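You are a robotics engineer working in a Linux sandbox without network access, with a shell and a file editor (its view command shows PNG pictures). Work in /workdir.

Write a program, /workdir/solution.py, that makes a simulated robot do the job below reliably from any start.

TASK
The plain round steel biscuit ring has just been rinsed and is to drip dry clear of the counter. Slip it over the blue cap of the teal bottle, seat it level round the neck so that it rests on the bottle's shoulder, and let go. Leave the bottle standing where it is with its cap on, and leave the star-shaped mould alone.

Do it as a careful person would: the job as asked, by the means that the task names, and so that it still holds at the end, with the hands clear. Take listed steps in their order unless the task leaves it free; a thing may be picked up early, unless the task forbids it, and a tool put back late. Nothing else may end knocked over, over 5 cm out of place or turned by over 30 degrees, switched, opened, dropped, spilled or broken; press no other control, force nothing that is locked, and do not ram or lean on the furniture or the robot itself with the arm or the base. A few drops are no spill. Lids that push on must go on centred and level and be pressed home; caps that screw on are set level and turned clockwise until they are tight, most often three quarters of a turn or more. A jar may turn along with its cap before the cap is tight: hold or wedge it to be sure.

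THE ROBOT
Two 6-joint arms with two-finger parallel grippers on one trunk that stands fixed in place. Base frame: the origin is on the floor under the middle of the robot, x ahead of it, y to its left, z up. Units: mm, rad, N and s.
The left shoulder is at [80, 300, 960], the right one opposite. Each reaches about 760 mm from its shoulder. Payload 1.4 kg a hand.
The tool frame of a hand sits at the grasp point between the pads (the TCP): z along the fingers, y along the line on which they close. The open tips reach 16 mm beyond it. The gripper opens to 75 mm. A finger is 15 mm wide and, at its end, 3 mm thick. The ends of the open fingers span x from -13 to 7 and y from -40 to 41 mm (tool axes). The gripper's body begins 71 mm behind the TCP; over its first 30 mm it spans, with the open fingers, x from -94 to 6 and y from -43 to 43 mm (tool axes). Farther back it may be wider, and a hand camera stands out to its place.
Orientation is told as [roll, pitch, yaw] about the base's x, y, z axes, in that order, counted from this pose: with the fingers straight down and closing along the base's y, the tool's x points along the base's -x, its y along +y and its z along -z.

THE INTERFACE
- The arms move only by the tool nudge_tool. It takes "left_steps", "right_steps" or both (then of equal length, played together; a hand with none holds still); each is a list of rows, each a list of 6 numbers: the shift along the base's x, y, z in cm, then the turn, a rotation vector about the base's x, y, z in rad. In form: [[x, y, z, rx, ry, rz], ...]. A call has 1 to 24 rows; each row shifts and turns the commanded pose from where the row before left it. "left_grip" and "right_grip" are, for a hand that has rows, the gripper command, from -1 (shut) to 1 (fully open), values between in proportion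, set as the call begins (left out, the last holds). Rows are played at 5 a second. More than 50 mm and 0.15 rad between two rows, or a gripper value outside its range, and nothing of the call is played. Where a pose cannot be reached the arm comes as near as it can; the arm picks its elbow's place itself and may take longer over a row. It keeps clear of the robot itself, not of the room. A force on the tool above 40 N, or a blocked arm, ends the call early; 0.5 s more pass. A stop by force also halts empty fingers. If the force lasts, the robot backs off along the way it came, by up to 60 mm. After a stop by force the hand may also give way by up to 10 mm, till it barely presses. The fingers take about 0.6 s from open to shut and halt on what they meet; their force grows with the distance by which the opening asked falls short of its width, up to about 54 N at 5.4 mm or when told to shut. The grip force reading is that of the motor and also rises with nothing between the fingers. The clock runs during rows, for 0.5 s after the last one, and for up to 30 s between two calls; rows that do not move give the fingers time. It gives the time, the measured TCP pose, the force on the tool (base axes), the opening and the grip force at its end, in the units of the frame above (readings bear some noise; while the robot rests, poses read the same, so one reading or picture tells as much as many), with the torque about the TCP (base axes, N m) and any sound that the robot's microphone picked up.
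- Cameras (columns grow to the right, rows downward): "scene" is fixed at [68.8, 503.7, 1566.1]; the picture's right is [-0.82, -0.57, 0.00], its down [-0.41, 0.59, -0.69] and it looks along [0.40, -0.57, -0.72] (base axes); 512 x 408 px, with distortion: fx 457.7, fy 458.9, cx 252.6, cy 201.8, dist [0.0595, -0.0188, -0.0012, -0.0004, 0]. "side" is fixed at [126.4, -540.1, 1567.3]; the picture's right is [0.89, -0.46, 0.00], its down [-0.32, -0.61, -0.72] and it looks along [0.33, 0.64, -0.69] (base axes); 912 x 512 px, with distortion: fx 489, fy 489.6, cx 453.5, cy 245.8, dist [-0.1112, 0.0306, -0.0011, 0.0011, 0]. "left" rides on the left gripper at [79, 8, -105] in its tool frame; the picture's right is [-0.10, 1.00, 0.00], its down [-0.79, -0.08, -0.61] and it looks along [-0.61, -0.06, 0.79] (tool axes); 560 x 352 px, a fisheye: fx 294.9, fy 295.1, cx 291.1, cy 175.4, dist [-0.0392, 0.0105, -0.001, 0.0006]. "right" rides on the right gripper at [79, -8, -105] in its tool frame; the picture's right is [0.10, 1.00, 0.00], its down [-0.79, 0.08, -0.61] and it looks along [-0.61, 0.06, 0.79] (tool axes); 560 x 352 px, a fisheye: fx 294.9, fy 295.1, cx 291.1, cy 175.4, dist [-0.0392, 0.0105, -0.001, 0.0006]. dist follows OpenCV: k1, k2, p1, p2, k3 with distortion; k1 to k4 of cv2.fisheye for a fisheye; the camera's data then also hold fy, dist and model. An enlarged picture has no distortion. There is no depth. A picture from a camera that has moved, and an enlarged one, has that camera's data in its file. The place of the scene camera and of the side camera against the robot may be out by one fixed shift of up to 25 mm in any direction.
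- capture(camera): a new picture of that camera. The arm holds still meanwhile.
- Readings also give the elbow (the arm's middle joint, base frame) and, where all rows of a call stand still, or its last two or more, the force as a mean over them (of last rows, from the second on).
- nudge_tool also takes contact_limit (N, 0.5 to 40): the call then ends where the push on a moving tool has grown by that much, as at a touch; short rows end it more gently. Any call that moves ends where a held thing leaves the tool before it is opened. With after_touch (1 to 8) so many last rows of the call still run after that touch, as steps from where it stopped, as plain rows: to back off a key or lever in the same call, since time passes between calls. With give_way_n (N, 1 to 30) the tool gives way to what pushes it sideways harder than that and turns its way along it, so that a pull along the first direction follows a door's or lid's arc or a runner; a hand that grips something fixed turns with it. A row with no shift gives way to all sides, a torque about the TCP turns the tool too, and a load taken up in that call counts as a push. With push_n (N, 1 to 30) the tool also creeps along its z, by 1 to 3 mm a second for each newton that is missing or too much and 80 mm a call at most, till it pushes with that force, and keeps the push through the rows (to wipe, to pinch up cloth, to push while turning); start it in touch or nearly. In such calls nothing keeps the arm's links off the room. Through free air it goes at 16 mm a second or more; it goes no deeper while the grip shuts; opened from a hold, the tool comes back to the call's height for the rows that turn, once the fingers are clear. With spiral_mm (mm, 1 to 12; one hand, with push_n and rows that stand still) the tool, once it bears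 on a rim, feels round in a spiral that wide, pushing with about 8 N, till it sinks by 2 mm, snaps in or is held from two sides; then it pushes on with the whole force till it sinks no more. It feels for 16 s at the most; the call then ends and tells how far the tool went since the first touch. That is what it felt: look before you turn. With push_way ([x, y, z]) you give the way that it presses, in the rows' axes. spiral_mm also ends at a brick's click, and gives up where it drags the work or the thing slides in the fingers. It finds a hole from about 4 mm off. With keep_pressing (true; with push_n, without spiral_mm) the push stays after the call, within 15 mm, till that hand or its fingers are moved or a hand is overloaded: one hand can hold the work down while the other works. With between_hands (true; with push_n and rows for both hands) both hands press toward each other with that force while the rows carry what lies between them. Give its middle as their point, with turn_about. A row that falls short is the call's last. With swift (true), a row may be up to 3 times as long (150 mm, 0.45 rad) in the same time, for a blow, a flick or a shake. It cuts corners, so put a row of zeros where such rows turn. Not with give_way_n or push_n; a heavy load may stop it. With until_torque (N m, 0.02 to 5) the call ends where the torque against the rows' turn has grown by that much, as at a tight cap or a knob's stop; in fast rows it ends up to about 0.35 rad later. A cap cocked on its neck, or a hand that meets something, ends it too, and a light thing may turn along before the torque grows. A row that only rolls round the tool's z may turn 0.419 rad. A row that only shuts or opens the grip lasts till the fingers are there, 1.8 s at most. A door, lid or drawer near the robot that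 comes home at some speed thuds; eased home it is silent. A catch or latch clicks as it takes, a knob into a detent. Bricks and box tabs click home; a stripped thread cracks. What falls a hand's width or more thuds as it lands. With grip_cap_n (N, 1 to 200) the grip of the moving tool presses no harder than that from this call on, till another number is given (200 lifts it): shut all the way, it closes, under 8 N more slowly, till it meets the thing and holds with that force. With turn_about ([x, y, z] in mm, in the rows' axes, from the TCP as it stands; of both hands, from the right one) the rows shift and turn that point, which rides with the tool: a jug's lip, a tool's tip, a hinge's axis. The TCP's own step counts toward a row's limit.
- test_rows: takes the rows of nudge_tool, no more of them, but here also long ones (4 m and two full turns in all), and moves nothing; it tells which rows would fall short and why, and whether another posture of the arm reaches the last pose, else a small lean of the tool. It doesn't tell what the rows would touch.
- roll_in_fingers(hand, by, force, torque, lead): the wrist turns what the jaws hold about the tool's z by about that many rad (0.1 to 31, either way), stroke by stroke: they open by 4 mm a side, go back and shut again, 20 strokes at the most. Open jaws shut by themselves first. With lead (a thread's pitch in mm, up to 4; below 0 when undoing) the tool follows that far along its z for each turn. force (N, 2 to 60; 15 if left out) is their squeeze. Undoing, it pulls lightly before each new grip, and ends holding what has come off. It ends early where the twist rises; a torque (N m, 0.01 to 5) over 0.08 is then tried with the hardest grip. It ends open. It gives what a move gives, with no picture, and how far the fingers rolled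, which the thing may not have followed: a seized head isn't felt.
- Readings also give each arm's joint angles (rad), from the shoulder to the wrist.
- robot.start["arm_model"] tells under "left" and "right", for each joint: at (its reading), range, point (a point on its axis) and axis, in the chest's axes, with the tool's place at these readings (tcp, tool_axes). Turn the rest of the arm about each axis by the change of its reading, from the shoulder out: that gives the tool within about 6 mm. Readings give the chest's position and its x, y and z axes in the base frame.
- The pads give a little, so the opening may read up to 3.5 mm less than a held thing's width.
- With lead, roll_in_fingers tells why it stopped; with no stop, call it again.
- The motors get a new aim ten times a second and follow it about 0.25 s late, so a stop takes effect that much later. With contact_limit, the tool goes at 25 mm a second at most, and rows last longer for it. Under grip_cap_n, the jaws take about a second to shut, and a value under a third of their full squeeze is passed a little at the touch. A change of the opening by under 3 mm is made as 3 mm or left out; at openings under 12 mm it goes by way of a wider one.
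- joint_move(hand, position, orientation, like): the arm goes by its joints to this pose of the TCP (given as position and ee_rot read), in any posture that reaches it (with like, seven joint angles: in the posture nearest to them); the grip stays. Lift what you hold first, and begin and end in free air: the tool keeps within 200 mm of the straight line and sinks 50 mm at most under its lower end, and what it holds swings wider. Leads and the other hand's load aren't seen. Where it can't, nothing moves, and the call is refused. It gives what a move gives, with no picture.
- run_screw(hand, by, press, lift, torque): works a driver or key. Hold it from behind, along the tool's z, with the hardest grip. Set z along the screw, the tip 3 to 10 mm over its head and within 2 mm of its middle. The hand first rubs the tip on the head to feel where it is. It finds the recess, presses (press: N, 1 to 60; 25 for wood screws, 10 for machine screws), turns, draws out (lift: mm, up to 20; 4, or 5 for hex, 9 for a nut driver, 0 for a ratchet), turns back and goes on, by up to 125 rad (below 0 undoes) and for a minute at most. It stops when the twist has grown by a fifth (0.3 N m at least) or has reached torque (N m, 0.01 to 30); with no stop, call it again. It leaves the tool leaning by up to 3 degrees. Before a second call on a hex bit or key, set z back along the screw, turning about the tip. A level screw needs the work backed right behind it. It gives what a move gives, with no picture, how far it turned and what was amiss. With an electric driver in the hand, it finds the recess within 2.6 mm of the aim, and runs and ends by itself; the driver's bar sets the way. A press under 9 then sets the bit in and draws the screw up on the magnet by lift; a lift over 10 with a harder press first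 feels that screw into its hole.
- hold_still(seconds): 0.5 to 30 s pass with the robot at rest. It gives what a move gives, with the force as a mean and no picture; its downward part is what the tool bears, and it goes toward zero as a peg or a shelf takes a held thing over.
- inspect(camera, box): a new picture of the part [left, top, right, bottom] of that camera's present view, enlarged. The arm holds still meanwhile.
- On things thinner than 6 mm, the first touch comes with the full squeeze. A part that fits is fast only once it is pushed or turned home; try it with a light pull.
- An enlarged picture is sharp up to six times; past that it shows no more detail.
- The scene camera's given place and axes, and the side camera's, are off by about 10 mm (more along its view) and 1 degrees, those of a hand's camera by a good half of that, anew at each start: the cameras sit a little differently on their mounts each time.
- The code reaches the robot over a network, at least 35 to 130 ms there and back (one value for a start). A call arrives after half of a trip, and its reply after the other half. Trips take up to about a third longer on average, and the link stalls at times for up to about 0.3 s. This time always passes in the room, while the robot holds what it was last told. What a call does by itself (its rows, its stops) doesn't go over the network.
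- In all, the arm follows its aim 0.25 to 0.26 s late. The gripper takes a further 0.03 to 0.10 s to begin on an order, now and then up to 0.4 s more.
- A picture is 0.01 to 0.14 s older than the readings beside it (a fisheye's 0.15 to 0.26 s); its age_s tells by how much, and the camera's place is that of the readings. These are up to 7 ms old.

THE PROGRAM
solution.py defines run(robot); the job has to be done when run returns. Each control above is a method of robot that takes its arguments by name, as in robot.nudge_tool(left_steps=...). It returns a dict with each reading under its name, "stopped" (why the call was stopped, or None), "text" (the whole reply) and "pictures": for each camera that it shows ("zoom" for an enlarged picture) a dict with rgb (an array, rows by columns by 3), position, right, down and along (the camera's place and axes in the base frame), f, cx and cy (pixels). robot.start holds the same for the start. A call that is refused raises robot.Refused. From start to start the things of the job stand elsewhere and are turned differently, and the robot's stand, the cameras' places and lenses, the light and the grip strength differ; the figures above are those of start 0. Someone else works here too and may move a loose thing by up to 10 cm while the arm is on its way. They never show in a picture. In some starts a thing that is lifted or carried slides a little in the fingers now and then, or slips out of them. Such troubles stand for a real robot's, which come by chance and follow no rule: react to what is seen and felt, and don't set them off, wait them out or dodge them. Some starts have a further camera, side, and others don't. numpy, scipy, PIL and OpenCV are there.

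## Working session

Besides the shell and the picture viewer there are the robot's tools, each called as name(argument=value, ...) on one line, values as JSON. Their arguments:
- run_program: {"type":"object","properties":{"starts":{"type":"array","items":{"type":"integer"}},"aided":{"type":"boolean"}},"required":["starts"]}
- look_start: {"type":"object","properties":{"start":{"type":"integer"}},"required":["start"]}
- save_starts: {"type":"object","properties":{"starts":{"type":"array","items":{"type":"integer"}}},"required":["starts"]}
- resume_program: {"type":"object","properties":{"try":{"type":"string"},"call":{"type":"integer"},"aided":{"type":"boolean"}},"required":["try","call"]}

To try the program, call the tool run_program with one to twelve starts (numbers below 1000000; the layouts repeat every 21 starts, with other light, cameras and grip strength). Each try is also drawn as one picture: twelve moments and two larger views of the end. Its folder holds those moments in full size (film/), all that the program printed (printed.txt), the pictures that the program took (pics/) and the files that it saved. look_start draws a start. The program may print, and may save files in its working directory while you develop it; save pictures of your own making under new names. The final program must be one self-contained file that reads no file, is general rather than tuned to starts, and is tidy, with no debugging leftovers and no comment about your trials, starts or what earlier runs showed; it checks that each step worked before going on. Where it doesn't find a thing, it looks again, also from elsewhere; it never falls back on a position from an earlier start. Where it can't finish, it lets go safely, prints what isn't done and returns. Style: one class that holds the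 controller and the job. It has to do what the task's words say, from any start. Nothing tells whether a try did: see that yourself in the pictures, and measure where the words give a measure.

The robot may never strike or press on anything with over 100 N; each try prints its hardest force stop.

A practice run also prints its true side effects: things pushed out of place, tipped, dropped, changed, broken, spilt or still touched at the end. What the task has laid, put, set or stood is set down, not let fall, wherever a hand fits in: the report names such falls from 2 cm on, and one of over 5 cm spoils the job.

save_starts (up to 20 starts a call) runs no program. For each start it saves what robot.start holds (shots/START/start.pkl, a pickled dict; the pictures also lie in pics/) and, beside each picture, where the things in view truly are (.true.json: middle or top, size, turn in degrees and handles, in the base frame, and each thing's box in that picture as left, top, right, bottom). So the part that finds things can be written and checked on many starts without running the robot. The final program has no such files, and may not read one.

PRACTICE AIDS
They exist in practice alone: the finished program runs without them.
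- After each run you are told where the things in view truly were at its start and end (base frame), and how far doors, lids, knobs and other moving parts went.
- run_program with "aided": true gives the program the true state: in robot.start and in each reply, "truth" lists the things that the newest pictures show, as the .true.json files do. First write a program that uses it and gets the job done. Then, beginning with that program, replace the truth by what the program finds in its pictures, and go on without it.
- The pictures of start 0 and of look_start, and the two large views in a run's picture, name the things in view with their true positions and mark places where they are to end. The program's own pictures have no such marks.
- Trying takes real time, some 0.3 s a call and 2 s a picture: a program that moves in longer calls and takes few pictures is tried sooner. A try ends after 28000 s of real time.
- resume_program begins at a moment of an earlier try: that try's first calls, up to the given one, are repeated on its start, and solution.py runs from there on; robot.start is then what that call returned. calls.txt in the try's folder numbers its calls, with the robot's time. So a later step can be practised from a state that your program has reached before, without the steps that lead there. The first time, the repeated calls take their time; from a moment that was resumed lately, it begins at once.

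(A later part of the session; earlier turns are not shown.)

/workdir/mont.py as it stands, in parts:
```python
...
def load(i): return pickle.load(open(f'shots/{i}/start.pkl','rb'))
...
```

```bash
cd /workdir; cut -c4- runs/005_start3/moves.txt | sed 's/  */ /g; s/None //; s/, /,/g' | awk 'NR<=5 || NR>53 || NR<38'; python3 -c "
import pickle,cv2,numpy as np
o=pickle.load(open('runs/005_start3/log.pkl','rb'))
print([ (e['zoom']['rgb'].shape,e['zoom']['f'],e['zoom']['cx'],e['zoom']['cy']) for e in o][:4], o[3]['zoom']['along'],o[3]['hand']['along'])
print([t for t in o[-1]['truth'] if 'round' in t['name']],[t for t in o[-3]['truth'] if 'round' in t['name']])
ims=[e['zoom']['rgb'].copy() for e in o[1:]]
for e,i in zip(o[1:],ims): cv2.putText(i,e['tag'],(5,25),0,0.9,(255,255,0),2)
cv2.imwrite('pics/z.png',np.vstack([np.hstack(ims[k:k+3]) for k in (0,3,6)])[...,::-1])
ims=[e['scene']['rgb'] for e in o if 'scene' in e]
cv2.imwrite('pics/z2.png',np.vstack([np.hstack(ims[:3]),np.hstack(ims[3:])])[...,::-1])
"
```

```text
[ 397.8 -300.3 984.4] err [-1.2 -0.8 -5.4] [0.1 0.8 0.1] [0.3,0.4,-2.1] 75.0 0.0 [-0.003,0.182,0.0,1.616,1.094,1.567,-0.005] 2.0
[ 397.8 -300.3 1084.4] err [-2.7 -1.4 -7. ] [-0.1 1.4 -0.1] [-0.3,0.2,-0.7] 75.0 0.1 [-0.005,-0.08,0.0,1.574,1.061,1.569,-0.005] 4.0
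[ 545. -141.1 1049. ] err [ 0.8 -3.5 4. ] [ 0.2 -0.6 -0.5] [-5.6,-2.8,-3.3] 75.0 0.1 [0.311,0.621,0.0,0.784,1.114,1.573,0.002] 6.8
[ 592.5 -125.6 1009. ] err [ 0.3 -2.6 1.9] [-0.1 0.2 -0.5] [2.6,1.1,2.5] 75.0 0.0 [0.312,0.614,0.0,1.052,0.695,1.574,0.003] 8.6
[ 640. -110. 979.] err [ 0.5 -3.2 5.7] [ 0.3 -0.7 -0.5] [-10.7,-3.3,-3.0] 75.0 0.2 [0.312,0.873,0.0,0.721,0.75,1.573,0.003] 10.4
[ 640. -110. 977.] err [ 0.6 -2.9 6.2] [ 0.3 -0.6 -0.5] [-7.2,-3.1,-1.2] 75.0 0.1 [0.312,0.876,0.0,0.721,0.749,1.574,0.003] 11.6
[ 640. -110. 975.] err [ 0. -2.8 5.3] [ 0.2 -0.3 -0.5] [-3.4,-1.3,-0.1] 75.0 0.0 [0.312,0.876,0.0,0.73,0.745,1.574,0.003] 12.8
[ 640. -110. 973.] err [ 0.4 -2.5 5.7] [ 0.2 -0.3 -0.5] [2.5,0.6,1.4] 75.0 0.1 [0.312,0.874,0.0,0.738,0.738,1.574,0.003] 14.0
[ 640. -110. 971.] err [ 0.3 -2.2 4.6] [ 0.1 -0.2 -0.5] [2.5,1.2,2.1] 75.0 0.0 [0.312,0.874,0.0,0.749,0.728,1.574,0.003] 15.2
[ 640. -110. 969.] err [ 0.3 -2.6 3.8] [ 0.1 -0.1 -0.5] [2.4,0.8,2.6] 75.0 0.1 [0.312,0.874,0.0,0.761,0.721,1.574,0.003] 16.4
[ 640. -110. 967.] err [ 0.5 -2.4 2.7] [ 0.1 0. -0.5] [3.0,2.1,2.8] 75.0 0.0 [0.314,0.874,0.0,0.771,0.71,1.574,0.003] 17.6
[ 640. -110. 965.] err [-0.1 -2.3 -1.4] [-0. 0.3 -0.5] [4.5,1.7,1.7] 75.0 0.0 [0.314,0.873,0.0,0.794,0.695,1.574,0.003] 18.8
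[ 640. -110. 963.] err [ 0.1 -2.1 -0.5] [-0. 0.3 -0.5] [3.7,0.9,0.8] 75.0 0.1 [0.314,0.873,0.0,0.801,0.688,1.574,0.003] 20.0
[ 640. -110. 965.] err [ 0.1 -2.1 -2.5] [-0. 0.3 -0.5] [-0.3,-0.3,-0.6] 75.0 0.1 [0.314,0.873,0.0,0.799,0.689,1.574,0.003] 21.2
[ 640. -110. 967.] err [ 0.4 -2.1 -3.3] [ 0. 0.2 -0.5] [-4.9,-1.0,-2.6] 75.0 0.0 [0.314,0.874,0.0,0.794,0.693,1.574,0.003] 22.4
[ 640. -110. 969.] err [ 1.2 -1.8 1.6] [ 0.1 -0.3 -0.4] [-3.6,-2.2,-1.1] 75.0 0.1 [0.314,0.874,0.0,0.771,0.705,1.574,0.003] 23.6
[ 640. -110. 971.] err [ 0.9 -1.9 1.2] [ 0.1 -0.2 -0.4] [-5.5,-2.1,-2.7] 75.0 0.0 [0.314,0.874,0.0,0.763,0.714,1.574,0.003] 24.8
[ 640. -110. 973.] err [ 1.2 -1.6 4.1] [ 0.2 -0.4 -0.4] [-4.6,-1.6,-1.5] 75.0 0.1 [0.314,0.876,0.0,0.744,0.728,1.574,0.003] 25.9
[ 640. -110. 975.] err [ 0.9 -1.7 3.3] [ 0.2 -0.4 -0.4] [-6.6,-2.7,-2.1] 75.0 0.1 [0.314,0.878,0.0,0.737,0.735,1.574,0.003] 27.1
[ 640. -110. 977.] err [ 0.8 -1.5 3.6] [ 0.2 -0.4 -0.4] [-6.4,-1.9,-2.1] 75.0 0.1 [0.314,0.878,0.0,0.728,0.744,1.574,0.003] 28.4
[ 640. -110. 979.] err [ 0.8 -1.5 3.7] [ 0.3 -0.6 -0.4] [-3.7,-1.3,-1.5] 75.0 0.0 [0.314,0.881,0.0,0.712,0.754,1.574,0.003] 29.6
[ 641.9 -109.4 979. ] err [ 1.2 -1.5 6.6] [ 0.3 -0.7 -0.4] [-8.5,-2.5,-1.8] 75.0 0.1 [0.314,0.895,0.0,0.677,0.77,1.574,0.003] 30.8
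[ 643.8 -108.8 979. ] err [ 0.9 -1.5 5.6] [ 0.3 -0.6 -0.4] [-9.2,-3.4,-2.8] 75.0 0.1 [0.314,0.915,0.0,0.642,0.785,1.574,0.003] 31.9
[ 645.7 -108.1 979. ] err [ 0.3 -1.9 6.3] [ 0.3 -0.6 -0.4] [-8.4,-2.8,-3.2] 75.0 0.1 [0.314,0.929,0.0,0.618,0.798,1.574,0.003] 33.1
[ 647.6 -107.5 979. ] err [ 0.9 -1.4 7.1] [ 0.3 -0.7 -0.4] [-7.0,-2.7,-2.3] 75.0 0.0 [0.314,0.955,0.0,0.565,0.822,1.574,0.003] 34.3
[ 649.5 -106.9 979. ] err [ 0.3 -1.5 6.2] [ 0.3 -0.7 -0.4] [-6.6,-2.3,-1.2] 75.0 0.1 [0.314,0.969,0.0,0.541,0.833,1.573,0.003] 35.5
[ 651.4 -106.3 979. ] err [ 0.8 -1.3 5.9] [ 0.3 -0.7 -0.4] [-4.7,-1.6,-0.7] 75.0 0.0 [0.314,1.004,0.0,0.475,0.864,1.573,0.003] 36.7
[ 653.3 -105.6 979. ] err [ 0.1 -1.8 5.5] [ 0.3 -0.7 -0.4] [-6.1,-2.4,-2.4] 75.0 0.0 [0.314,1.028,0.0,0.428,0.887,1.573,0.003] 37.9
[ 655.2 -105. 979. ] err [ 0.1 -2. 5.5] [ 0.3 -0.7 -0.4] [-4.2,-0.8,-0.9] 75.0 0.0 [0.314,1.066,0.0,0.354,0.922,1.573,0.003] 39.1
[ 653.3 -105.6 979. ] err [ 1.4 -1.2 2.7] [ 0.2 -0.4 -0.4] [1.5,-0.1,1.1] 75.0 0.0 [0.314,1.065,0.0,0.365,0.92,1.573,0.003] 40.3
[ 651.4 -106.3 979. ] err [ 1.2 -1.2 -6.7] [-0.1 0.7 -0.4] [5.3,0.9,0.5] 75.0 0.1 [0.314,1.04,0.0,0.443,0.885,1.573,0.003] 41.5
[ 649.5 -106.9 979. ] err [-1.1 -1.8 -9.3] [-0.3 1.1 -0.4] [8.1,2.9,1.5] 75.0 0.1 [0.314,0.995,0.0,0.536,0.845,1.573,0.003] 42.7
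[ 647.6 -107.5 979. ] err [-0.3 -1.6 -9.4] [-0.3 1.1 -0.4] [7.6,1.5,1.4] 75.0 0.0 [0.314,0.983,0.0,0.56,0.834,1.573,0.003] 43.9
[ 645.7 -108.1 979. ] err [-0.4 -1.7 -9. ] [-0.3 1.1 -0.4] [8.1,2.6,1.7] 75.0 0.1 [0.314,0.958,0.0,0.604,0.813,1.573,0.003] 45.1
[ 643.8 -108.8 979. ] err [-0.6 -1.5 -8.5] [-0.3 1.2 -0.4] [8.0,2.3,2.4] 75.0 0.1 [0.314,0.939,0.0,0.639,0.798,1.573,0.003] 46.3
[ 641.9 -109.4 979. ] err [ 0.1 -1.7 -9.5] [-0.3 1.1 -0.4] [8.7,2.6,0.9] 75.0 0.2 [0.314,0.925,0.0,0.667,0.784,1.573,0.003] 47.5
[ 640. -110. 979.] err [-0.3 -1.6 -8.3] [-0.3 1.2 -0.4] [8.1,2.6,1.8] 75.0 0.0 [0.314,0.906,0.0,0.698,0.771,1.573,0.003] 48.7
.3 1.8 -5.9]
.3 1.7 -5.7]
. 1.4 -5.7]
[ 640. -110. 949.] err [ -0.9 1.3 -11. ] [-0.3 1.2 -0.3] [9.3,3.2,0.2] 75.0 0.0 [0.319,0.881,0.0,0.871,0.627,1.574,0.007] 77.1
[ 640. -110. 929.] err [-1.8 1.1 -8. ] [-0.3 1.1 -0.2] [6.0,2.0,0.2] 75.0 0.1 [0.319,0.871,0.0,0.962,0.543,1.576,0.007] 78.7
[ 640. -110. 919.] err [-0.7 1. 0.3] [ 0. 0.2 -0.3] [5.2,3.4,2.2] 75.0 0.0 [0.319,0.86,0.0,0.995,0.506,1.576,0.007] 80.5
[ 640. -110. 919.] err [ 0. 1.2 -0.1] [-0.1 -0. 0.1] [2.9,0.2,0.4] 49.6 14.9 [0.319,0.86,0.0,1.0,0.497,1.573,0.0] 83.8
[ 640. -110. 919.] err [-0.1 1.1 -0.1] [-0.1 -0. 0.1] [2.2,1.5,1.5] 49.6 15.2 [0.318,0.86,0.0,1.0,0.497,1.573,0.0] 85.0
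[ 602. -122.5 1049. ] err [ 1.7 0.5 -9.7] [-0.4 0.8 0.1] [-0.6,0.3,-2.9] 49.6 15.1 [0.316,0.756,0.0,0.691,0.925,1.571,-0.002] 87.7
[ 545.9 -1. 1061. ] err [ 0.8 -0.5 -9.3] [-0.4 1.1 0. ] [5.9,4.1,3.2] 49.6 15.1 [0.548,0.635,0.0,0.892,0.759,1.566,0.0] 90.1
[ 580. 20. 1051.] err [-0.6 -1.4 5.2] [ 0.3 -0.1 0. ] [-6.3,-4.6,-3.2] 49.6 15.3 [0.55,0.833,0.0,0.567,0.831,1.567,0.002] 91.9
[((560, 560, 3), 627.9, 282.8, 280.8), ((560, 560, 3), 759.9, 283.6, 598.7), ((560, 560, 3), 549.7, 282.8, 439.8), ((560, 560, 3), 549.7, 282.8, 439.8)] [ 0.921   0.3598 -0.1495] [ 0.921   0.3598 -0.1495]
[{'name': 'round biscuit mould', 'centre': [579.0, 19.0, 1046.0], 'size': [52.0, 49.0, 18.0], 'yaw': -76.0, 'tilt': 7, 'foot_top_z': [1033.0, 1058.0]}] [{'name': 'round biscuit mould', 'centre': [603.0, -121.0, 1030.0], 'size': [52.0, 49.0, 18.0], 'yaw': -90.0, 'tilt': 1, 'foot_top_z': [1020.0, 1039.0]}]
```

View /workdir/pics/z.png

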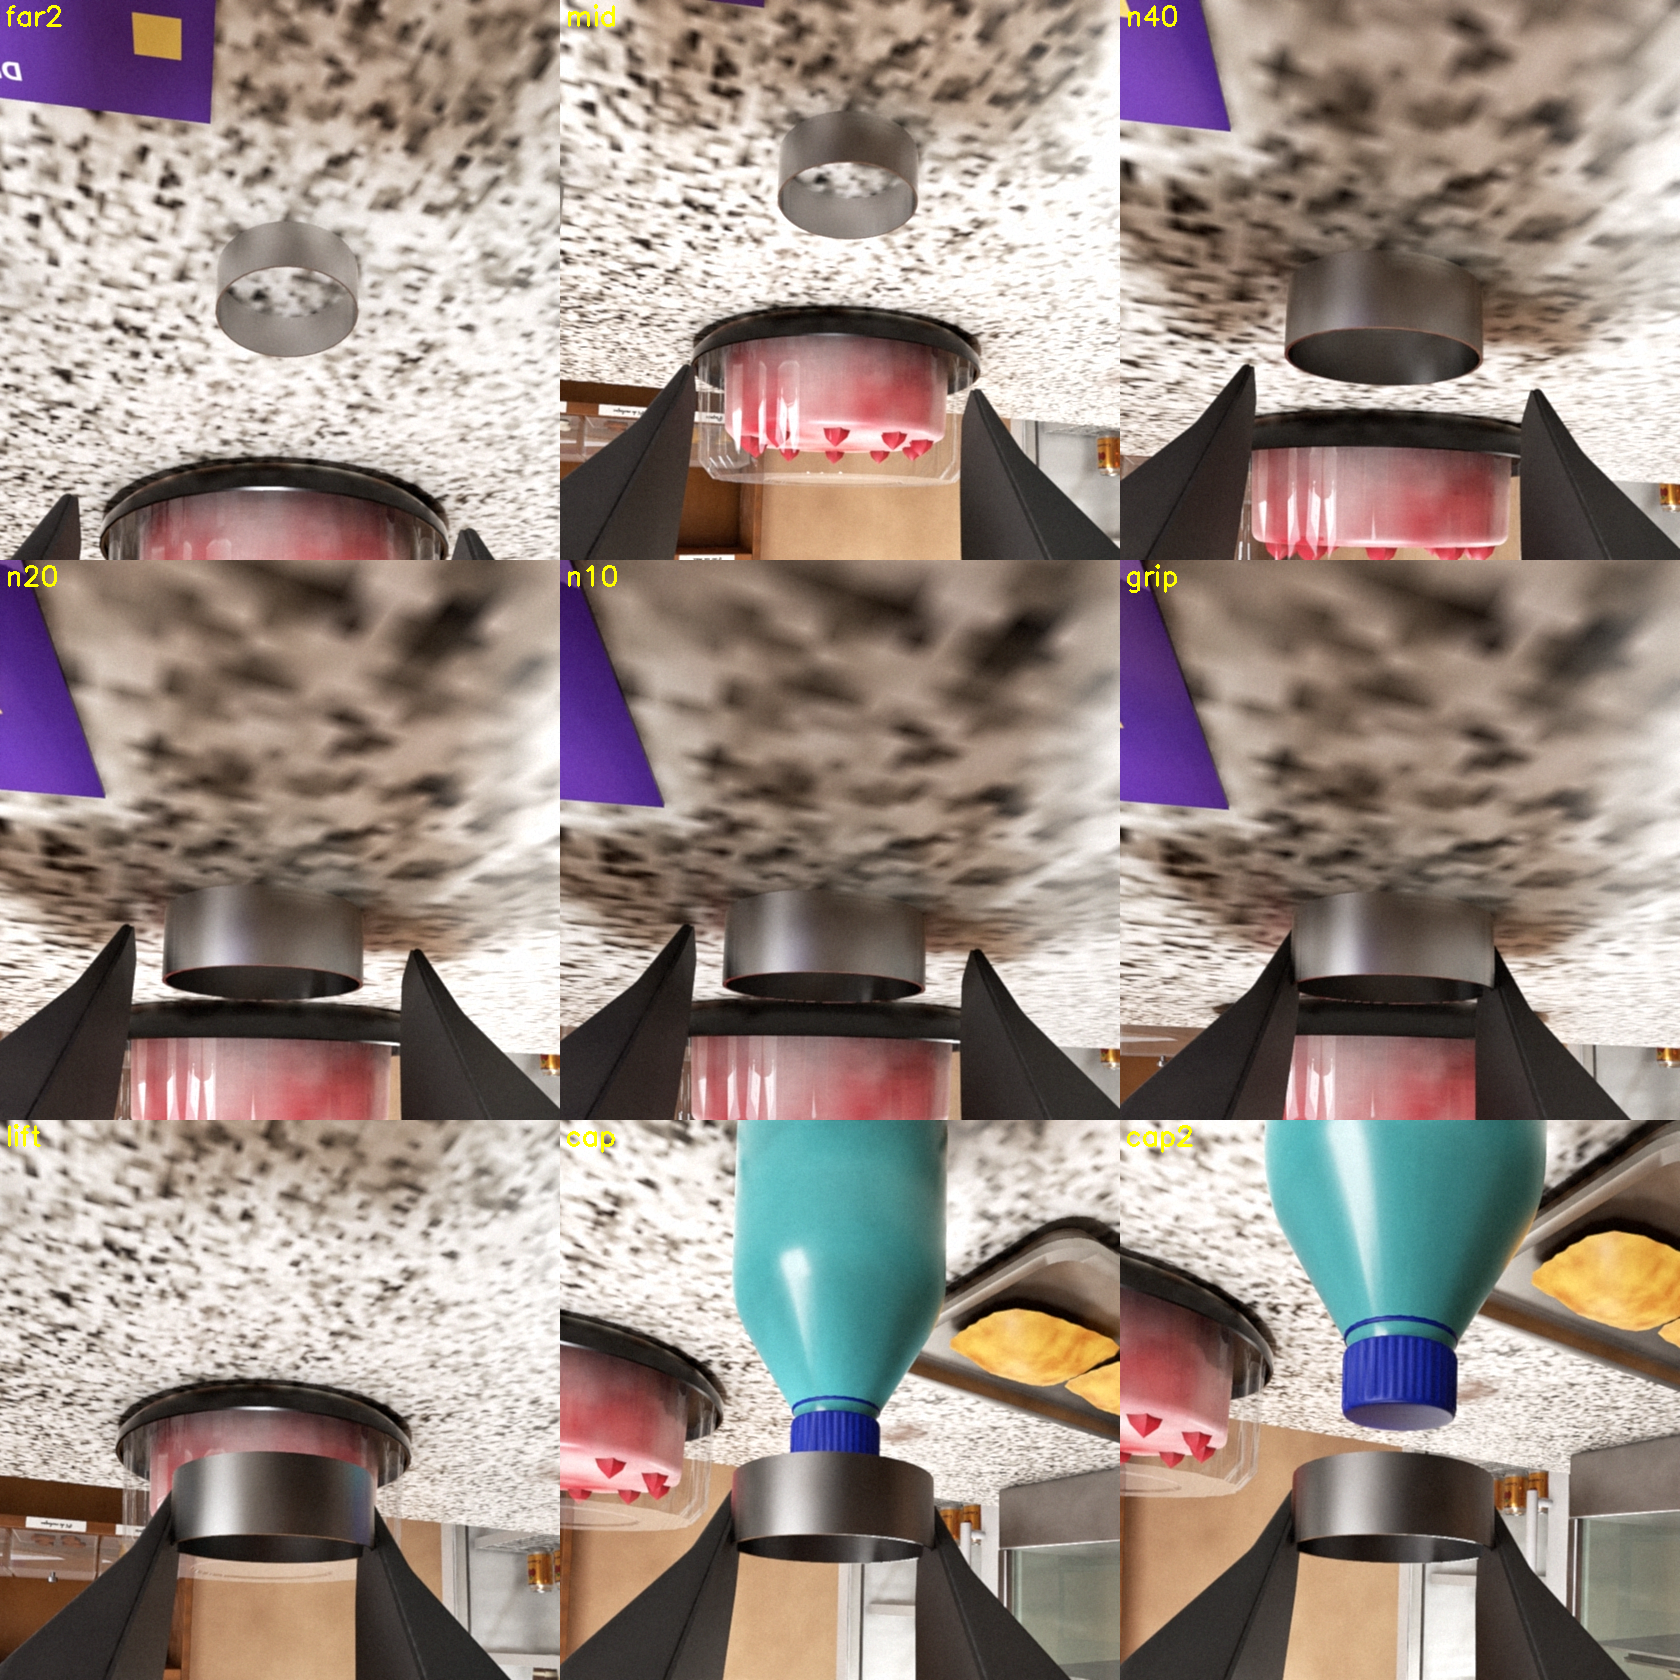

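View /workdir/pics/z2.png

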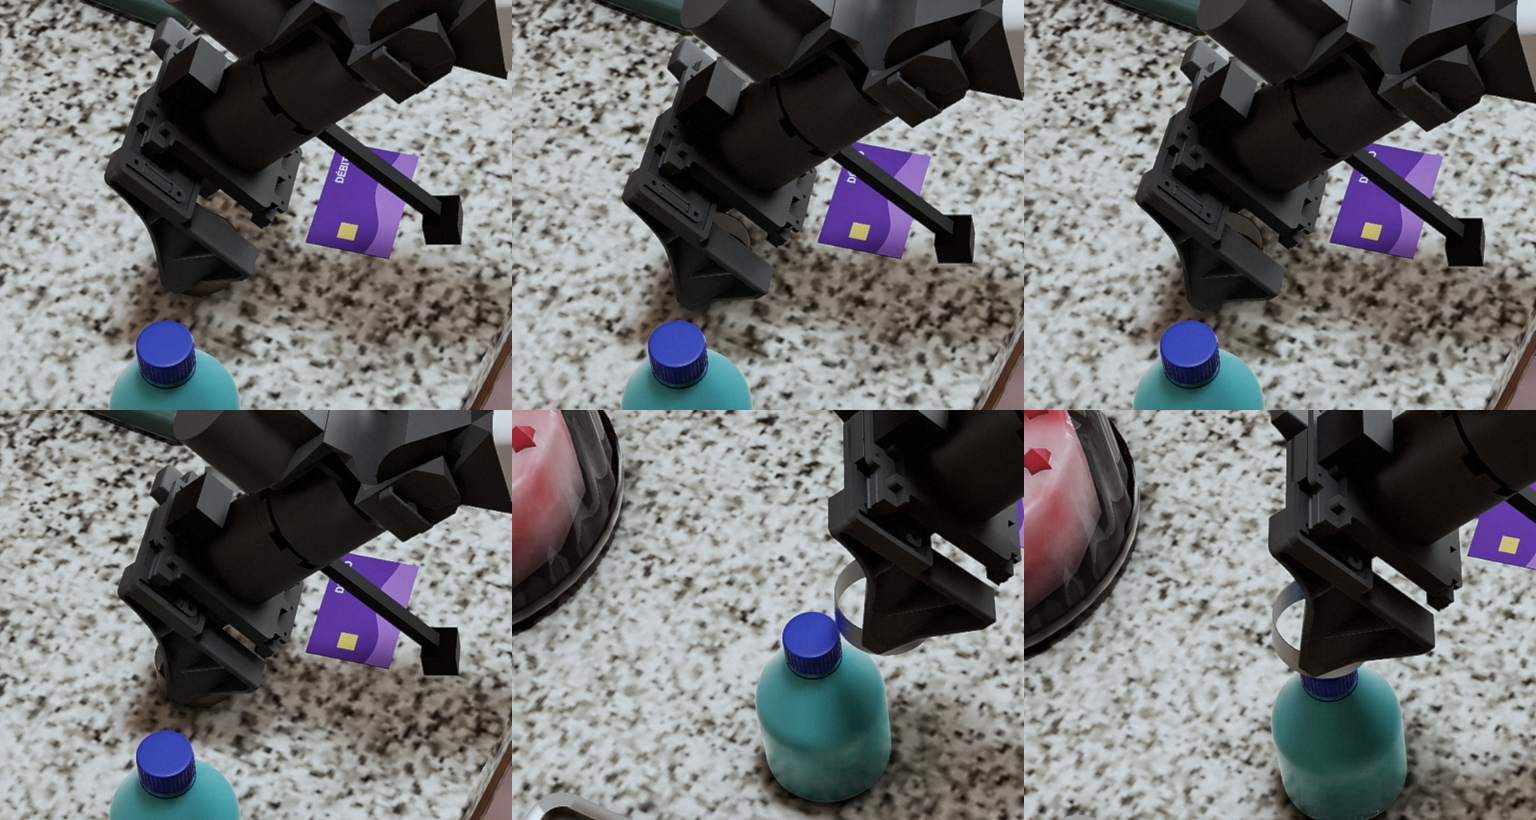

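```bash
cd /workdir; cat > kin.py <<'E'
import numpy as np,pickle,re,cv2
from scipy.spatial.transform import Rotation as Rot
np.set_printoptions(suppress=True,precision=1,linewidth=150)
DOWN=np.diag([-1.,1,-1])
def turn(v): return cv2.Rodrigues(np.asarray(v,float))[0]
def turn_of(R): return cv2.Rodrigues(R)[0].ravel()
def forward(m,q):
    R,t=np.eye(3),np.zeros(3); A=[];P=[]
    for a,p,d in zip(np.array(m['axis']),np.array(m['point']),q-np.array(m['at'])):
        A.append(R@a);P.append(R@p+t)
        R=R@turn(a*d); t=P[-1]-R@p
    tcp=R@m['tcp']+t; A=np.array(A)
    return tcp+[0,0,960],R@np.array(m['tool_axes']).T,np.vstack([np.cross(A,tcp-np.array(P)).T,200*A.T])
def inverse(m,p,R,q):
    q=np.array(q,float)
    for i in range(40):
        a,B,J=forward(m,q); e=np.r_[p-a,200*Rot.from_matrix(R@B.T).as_rotvec()]
        q=q+np.linalg.solve(J.T@J+25*np.eye(7),J.T@e)
    return q
if __name__=='__main__':
    m=pickle.load(open('shots/3/start.pkl','rb'))['arm_model']['right']
    prev=None
    for l in open('runs/005_start3/moves.txt'):
        if not l.startswith('go'): continue
        b=[np.array([float(x) for x in s.replace(',',' ').split()]) for s in re.findall(r'\[(.*?)\]',l)]
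        p,e,w,f,q=b
        a,B,J=forward(m,q)
        c=inverse(m,a-e,turn(-np.radians(w))@B,q)
        if prev is not None: print(np.delete((q-prev)*1000,2),np.delete((c-q)*1000,2),a-p-e)
        prev=q
E
python3 kin.py | sed 's/  */ /g' | awk 'NR<7 || NR%3==0 || NR>52'
```

```text
[ -2. -262. -42. -33. 2. 0.] [ 3.6 -4.5 -15.1 -4.9 -0.4 2.6] [-0.2 0.1 -0. ]
[ 316. 701. -790. 53. 4. 7.] [ 6.8 10.4 -5. 5.7 -1. -1.6] [-0.4 0.3 0.6]
[ 1. -7. 268. -419. 1. 1.] [ 3.6 -3.1 14.7 -15.5 -4. -3.2] [-0.1 -0.4 -0.3]
[ 0. 259. -331. 55. -1. 0.] [ 5. 18.8 -18.8 13.2 -1.8 -3.5] [0. 0.2 0. ]
[ 0. 3. 0. -1. 1. 0.] [ 4.7 13.4 -5.9 4.1 -1.7 -4.1] [ 0.2 -0.2 -0.1]
[ 0. 0. 9. -4. 0. 0.] [ 4.1 9.3 1.2 -4.4 -2.1 -4.5] [ 0.3 -0.5 -0.1]
[ 0. 0. 12. -7. 0. 0.] [ 3.8 2.7 9.2 -9.7 -2.7 -4.3] [ 0.1 -0.6 -0.1]
[ 0. 0. 7. -7. 0. 0.] [ 2.9 -3.3 6.8 -8.4 -3. -5.3] [ 0. 0.1 -0.2]
[ 0. 0. -23. 12. 0. 0.] [ 2.8 2.8 -1.8 4.5 -2.9 -3. ] [0.3 0.2 0.4]
[ 0. 2. -7. 7. 0. 0.] [ 2.8 6.1 -2.1 3.7 -2.2 -3.8] [-0. -0.1 -0.6]
[ 0. 14. -35. 16. 0. 0.] [ 2.6 7.3 5.8 0.1 -2.3 -3.9] [-0.2 -0.2 0.3]
[ 0. 26. -53. 24. 0. 0.] [ 2.2 7.8 6.8 -1.4 -2.6 -4.2] [ 0.2 -0.4 -0.2]
[ 0. 24. -47. 23. 0. 0.] [ 2.4 38.6 -60.6 35.2 -2.4 -4. ] [ 0.2 -0.1 0.5]
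[ 0. -25. 78. -35. 0. 0.] [ 2.3 -25.3 28.3 -15.1 -1.8 -4.8] [-0.1 -0.3 0.1]
[ 0. -25. 44. -21. 0. 0.] [ 2. -15.1 2.7 -7.5 -2.8 -4.3] [ 0.1 -0.3 0.5]
[ 0. -19. 31. -13. 0. 0.] [ 2. -20.1 15.2 -16.7 -2.4 -4.6] [ 0.2 -0.3 0.5]
[5. 0. 0. 0. 0. 2.] [ 5.5 -17.2 8.2 -10.8 7.1 5.6] [-0.1 -0. 0.1]
[ 3. 2. 0. -2. 2. 3.] [ 4.6 -16.6 7.5 -8.4 8.6 5.2] [-0.1 0.1 -0.6]
[-2. 0. 0. 0. 0. 0.] [ 1.8 -13.4 1.4 -4. 3.9 1.1] [ 0.2 -0.5 0.4]
[-2. 0. -4. 0. 0. 0.] [ -3.4 -11.5 1.7 -1.8 0.4 -5.3] [ 0.2 -0.1 0.5]
[-3. 0. 0. 0. -2. -2.] [ -4.4 -14.2 7.4 -5.3 -4. -7.2] [0. 0.1 0.4]
[ -2. -23. 173. -139. -2. 0.] [ -3.3 -21.5 6.8 -6.8 -4.8 -7.2] [-0.1 -0.3 0.8]
[ 0. -10. 91. -84. 2. 0.] [ -3.3 -15.7 7.2 -11.4 -4.1 -5.6] [ 0.2 -0.7 -0.2]
[ 0. -11. 33. -37. 0. 0.] [-2.8 -1.6 5.8 -7.6 -4.9 -6.5] [ 0. -0.3 0.2]
[ 0. 0. 5. -9. -3. -7.] [-2.4 -2.7 4.7 -2.6 -1.6 0.7] [-0. -0. -0.1]
[-1. 0. 0. 0. 0. 0.] [-2.2 -2. 3.4 -2. -1.5 0.8] [ 0.3 -0.5 -0.1]
[ -2. -104. -309. 428. -2. -2.] [ -0.3 -15.6 -4.8 4.9 -0.6 2.6] [ 0.4 -0.2 -0.5]
[ 232. -121. 201. -166. -5. 2.] [ 3. -14. -2.7 -3.3 4.9 -1.2] [ 0.5 -0.2 0.8]
[ 2. 198. -325. 72. 1. 2.] [ 2.7 1. 17.5 -14.3 4.3 -1.1] [-0.2 0.5 0.1]
```

```bash
cd /workdir; cat > prof.py <<'E'
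import pickle,cv2,numpy as np
from scipy.optimize import least_squares
from scipy.ndimage import map_coordinates, distance_transform_edt as edt
from kin import turn
np.set_printoptions(suppress=True,precision=2,linewidth=150)
a=pickle.load(open('runs/003_start4/zooms.pkl','rb')); b=pickle.load(open('runs/005_start3/log.pkl','rb'))
z=b[-1]['zoom']; im=z['rgb']
big=cv2.resize(im[100:460,100:460],None,fx=2.5,fy=2.5,interpolation=cv2.INTER_CUBIC)[::-1,::-1]
z2=b[1]['zoom']['rgb']; big2=cv2.resize(z2[200:380,200:380],None,fx=5,fy=5,interpolation=cv2.INTER_CUBIC)[::-1,::-1]
cv2.imwrite('pics/z.png',np.hstack([big,big2])[...,::-1])
E
python3 prof.py
```

```text
(no output)
```

View /workdir/pics/z.png

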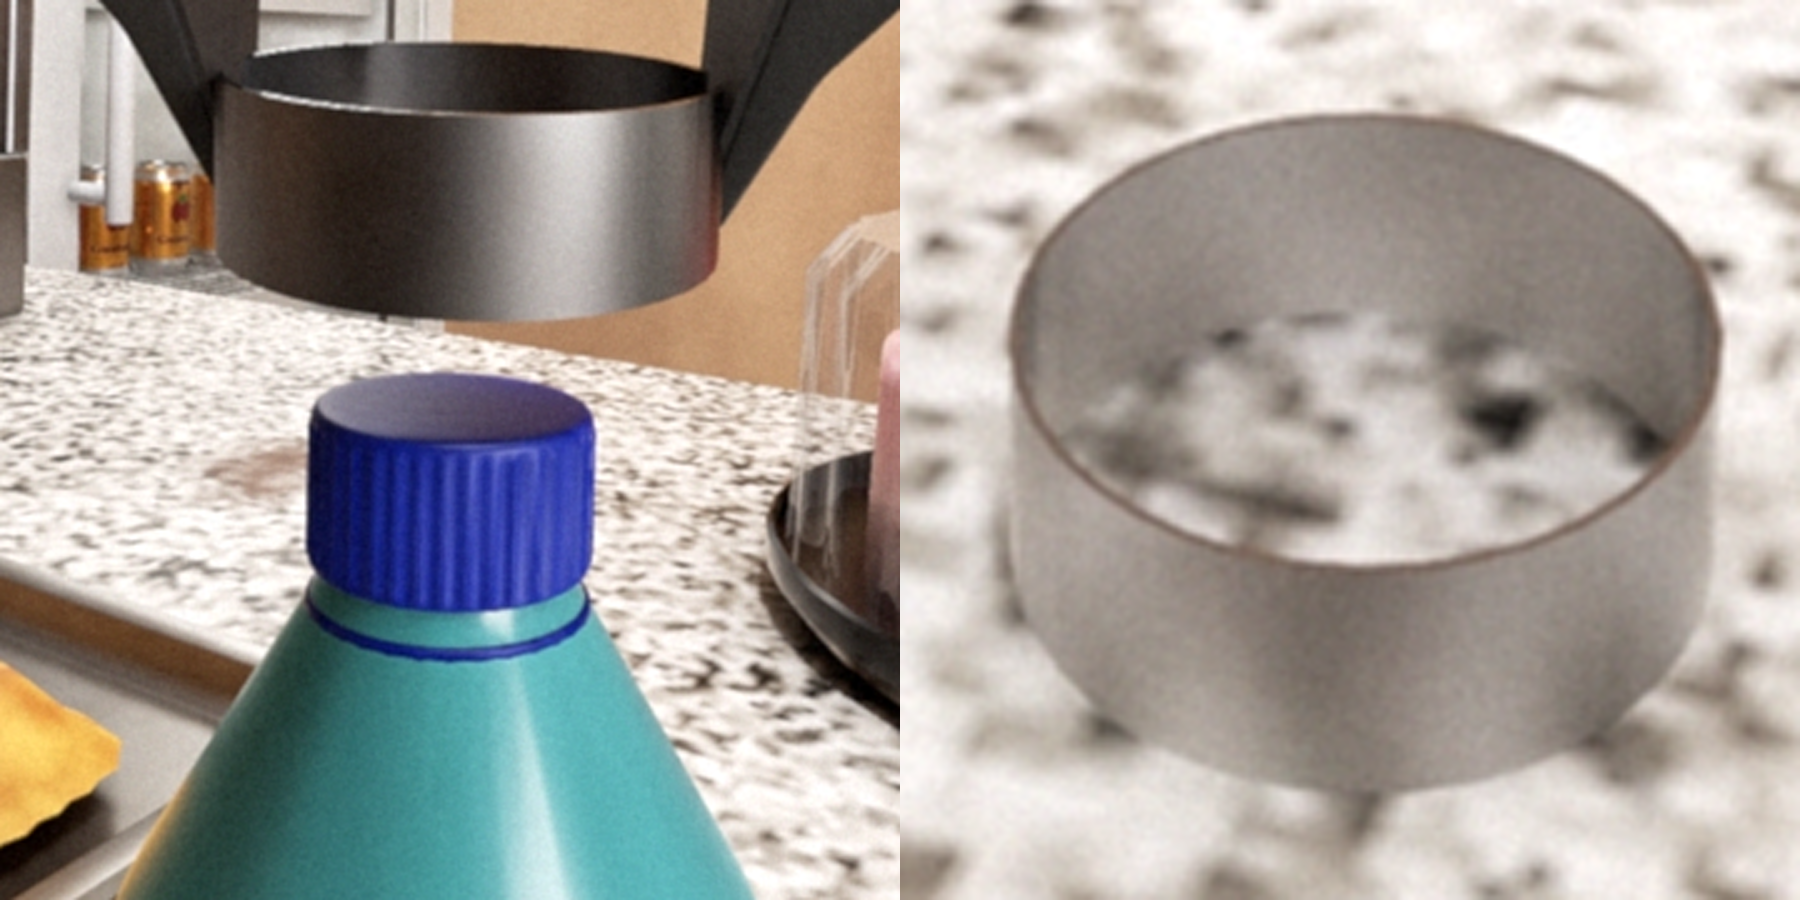

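```bash
cd /workdir; cat > solution.py <<'E'
import numpy as np, cv2, pickle
from scipy.spatial.transform import Rotation
np.set_printoptions(suppress=True,precision=1,linewidth=170)
UP=np.array([0.,0,1]); DOWN=np.diag([-1.,1,-1])
LAG_UP=np.array([3,7,0,5,5,3,4])*1e-3; LAG_DOWN=np.array([3,13,0,5,5,3,4])*1e-3
def turn(v): return cv2.Rodrigues(np.asarray(v,float))[0]
def turn_of(R): return Rotation.from_matrix(R).as_rotvec()
def attitude(az,tilt): return turn([0,0,az])@turn([0,-np.radians(tilt),0])@DOWN
def project(p,X):
    c=(np.asarray(X,float)-p['position'])@np.array([p['right'],p['down'],p['along']]).T
    K=np.array([[p['f'],0,p['cx']],[0,p.get('fy',p['f']),p['cy']],[0,0,1]])
    if p.get('model')=='fisheye': return cv2.fisheye.projectPoints(c[None,None],np.zeros(3),np.zeros(3),K,np.array(p['dist'],float))[0].ravel()
    return cv2.projectPoints(c[None],np.zeros(3),np.zeros(3),K,np.array(p['dist'],float))[0].ravel()
class Job:
    def __init__(s,robot):
        s.robot=robot; s.state=robot.start; s.log=[]; s.truth={}; s.note(robot.start); s.f=open('moves.txt','w')
    def note(s,r):
        for t in r.get('truth',[]):
            o=s.truth.get(t['name'])
            if o and 'biscuit' in t['name']+'' and 0: pass
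            s.truth[t['name']]=t
    def T(s,n): return np.array(s.truth[{'ring':'round biscuit mould','cap':'lid'}[n]]['centre'])
    def use(s,hand):
        s.hand=hand; s.model={k:np.array(v,float) for k,v in s.robot.start['arm_model'][hand].items()}; s.aim=s.pose()
    def pose(s):
        return np.array(s.state[s.hand+'_position']),Rotation.from_euler('xyz',s.state[s.hand+'_ee_rot']).as_matrix()@DOWN
    def forward(s,q):
        m=s.model; R,t=np.eye(3),np.zeros(3); A=[];P=[]
        for a,p,d in zip(m['axis'],m['point'],q-m['at']):
            A.append(R@a);P.append(R@p+t); R=R@turn(a*d); t=P[-1]-R@p
        tcp=R@m['tcp']+t; A=np.array(A)
        return tcp+s.robot.start['chest position'],R@m['tool_axes'].T,np.vstack([np.cross(A,tcp-np.array(P)).T,200*A.T])
    def inverse(s,p,R,q):
        for i in range(40):
            a,B,J=s.forward(q); e=np.r_[p-a,200*turn_of(R@B.T)]
            if np.linalg.norm(e)<.02: break
            d=np.linalg.solve(J.T@J+25*np.eye(7),J.T@e)
            q=np.clip(q+d/max(1,np.abs(d).max()/.3),*s.model['range'].T)
        return q,np.linalg.norm(e)
    def play(s,poses,**kw):
        rows=[]
        for p,R in poses:
            d,w=p-s.aim[0],turn_of(R@s.aim[1].T); s.aim=(p,R)
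            rows.append([*map(float,d/10),*map(float,w)])
        s.state=s.robot.nudge_tool(**{s.hand+'_steps':rows},**kw); s.note(s.state)
        if s.state['stopped']: print('STOP',s.state['stopped']); s.aim=s.pose()
    def glide(s,p,R,step=30):
        p0,R0=s.pose(); q=np.array(s.state[s.hand+'_joint angles']); q,_=s.inverse(p0,R0,q)
        lag=s.inverse(*s.aim,q)[0]-q; q0=q
        w=turn_of(R@R0.T); n=int(min(20,max(1,np.ceil(np.linalg.norm(p-p0)/step),np.ceil(np.linalg.norm(w)/.09))))
        poses=[]
        for k in np.arange(1,n+1)/n:
            new,_=s.inverse(p0+k*(p-p0),turn(k*w)@R0,q); d=new-q; q=new
            lag=np.where(d>4e-4,np.maximum(lag,LAG_UP),np.where(d<-4e-4,np.minimum(lag,-LAG_DOWN),lag))
            poses.append(s.forward(q+lag)[:2])
        s.play(poses+poses[-1:])
        a,B=s.pose(); qq=s.inverse(a,B,q)[0]
        print('  ',p,'err',a-p,np.degrees(turn_of(B@R.T)),'dq',np.delete(qq-q0,2)*1e3,'lag',np.delete(q+lag-qq,2)*1e3,'F',s.state[s.hand+'_contact_force'],'q3 %.2f'%q[3],file=s.f)
    def move(s,p,R,tol=None,step=30,tries=5):
        print('move',tol,file=s.f)
        s.glide(p,R,step)
        for k in range(tries if tol else 0):
            if np.linalg.norm(s.pose()[0]-p)<tol: break
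            s.glide(p,R,step)
    def grip(s,g,n=3,**kw): s.play([s.aim]*n,**{s.hand+'_grip':g},**kw)
    def snap(s,tag,full=False):
        if full: r=s.robot.capture(camera=s.hand); p=r['pictures'][s.hand]
        else: r=s.robot.inspect(camera=s.hand,box=[165,0,405,220]); p=r['pictures']['zoom']
        s.note(r); t=s.truth['round biscuit mould']
        s.log.append(dict(tag=tag,pic=p,pose=s.pose(),hand=s.hand,ring=t,cap=s.truth['lid'],width=s.state[s.hand+'_width']))
        print(tag,s.state['clock'],'tcp',s.pose()[0],'ring',t['centre'],t['tilt'],'cap',s.T('cap'),s.truth['lid']['tilt'],'w',s.state[s.hand+'_width'])
    def do(s):
        for cam in ('scene','side'):
            p=s.robot.start['pictures'][cam]; H,W=p['rgb'].shape[:2]
            for n,X,size in (('ring',s.T('ring'),60),('bottle',s.T('cap')-50*UP,85)):
                u,v=project(p,X); h=size*p['f']/((X-p['position'])@p['along'])
                r=s.robot.inspect(camera=cam,box=[int(max(0,u-h)),int(max(0,v-h)),int(min(W,u+h)),int(min(H,v+h))])
                s.log.append(dict(tag=cam+'_'+n,pic=r['pictures']['zoom'],ring=s.truth['round biscuit mould'],cap=s.truth['lid']))
        ring=s.T('ring'); s.use('right' if ring[1]<-60 else 'left'); base=s.model['point'][0]
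        def heading(X):
            d=X-base; az=np.arctan2(d[1],d[0]); return az,np.array([np.cos(az),np.sin(az),0])
        tilt=47 if s.hand=='right' else 44
        p0=s.pose()[0]
        s.move(p0+100*UP,attitude(0,15)); s.move(p0+200*UP,attitude(0,33))
        az,u=heading(ring)
        s.move(ring-u*150+180*UP,attitude(az,30)); s.snap('far_full',True); s.snap('far')
        ring=s.T('ring'); az,u=heading(ring)
        s.move(ring-u*60+110*UP,attitude(az,38)); s.snap('mid')
        ring=s.T('ring'); az,u=heading(ring); R=attitude(az,tilt)
        s.move(ring-u*20+50*UP,R,2); s.snap('hover')
        ring=s.T('ring'); az,u=heading(ring); R=attitude(az,tilt)
        s.move(ring-u*6+10*UP,R,1.5,step=8); s.snap('down')
        s.grip(-1,6,grip_cap_n=20); s.snap('grip')
        s.move(ring-u*6+40*UP,R,step=12)
        s.move(ring-u*45+150*UP,R); s.snap('lift')
        off=R.T@(s.T('ring')-s.pose()[0])
        cap=s.T('cap'); az,u=heading(cap); R=attitude(az,tilt); R2=attitude(az,tilt+(5 if s.hand=='right' else 0))
        s.move(cap-u*30+50*UP-R2@off,R2); s.snap('before')
        cap=s.T('cap'); az,u=heading(cap)
        s.move(cap+28*UP-R2@off,R2,2); s.snap('above')
        off=s.pose()[1].T@(s.T('ring')-s.pose()[0]); cap=s.T('cap')
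        s.move(cap-3*UP-R@off,R,1.5,step=8); s.snap('around')
        off=s.pose()[1].T@(s.T('ring')-s.pose()[0]); cap=s.T('cap')
        s.move(cap-12*UP-R@off,R,1.2,step=4); s.snap('low')
        s.move(cap-21*UP-R@off,R,step=3); s.snap('seat')
        s.grip(1,4); s.snap('open')
        s.move(s.pose()[0]+50*UP-15*u,R2,step=12); s.snap('after')
        s.move(s.pose()[0]+40*UP-100*u,R)
def run(robot):
    j=Job(robot)
    try: j.do()
    finally: pickle.dump(j.log,open('log.pkl','wb')); j.f.close(); print('.\n'*500)
E
```

```text
(no output)
```

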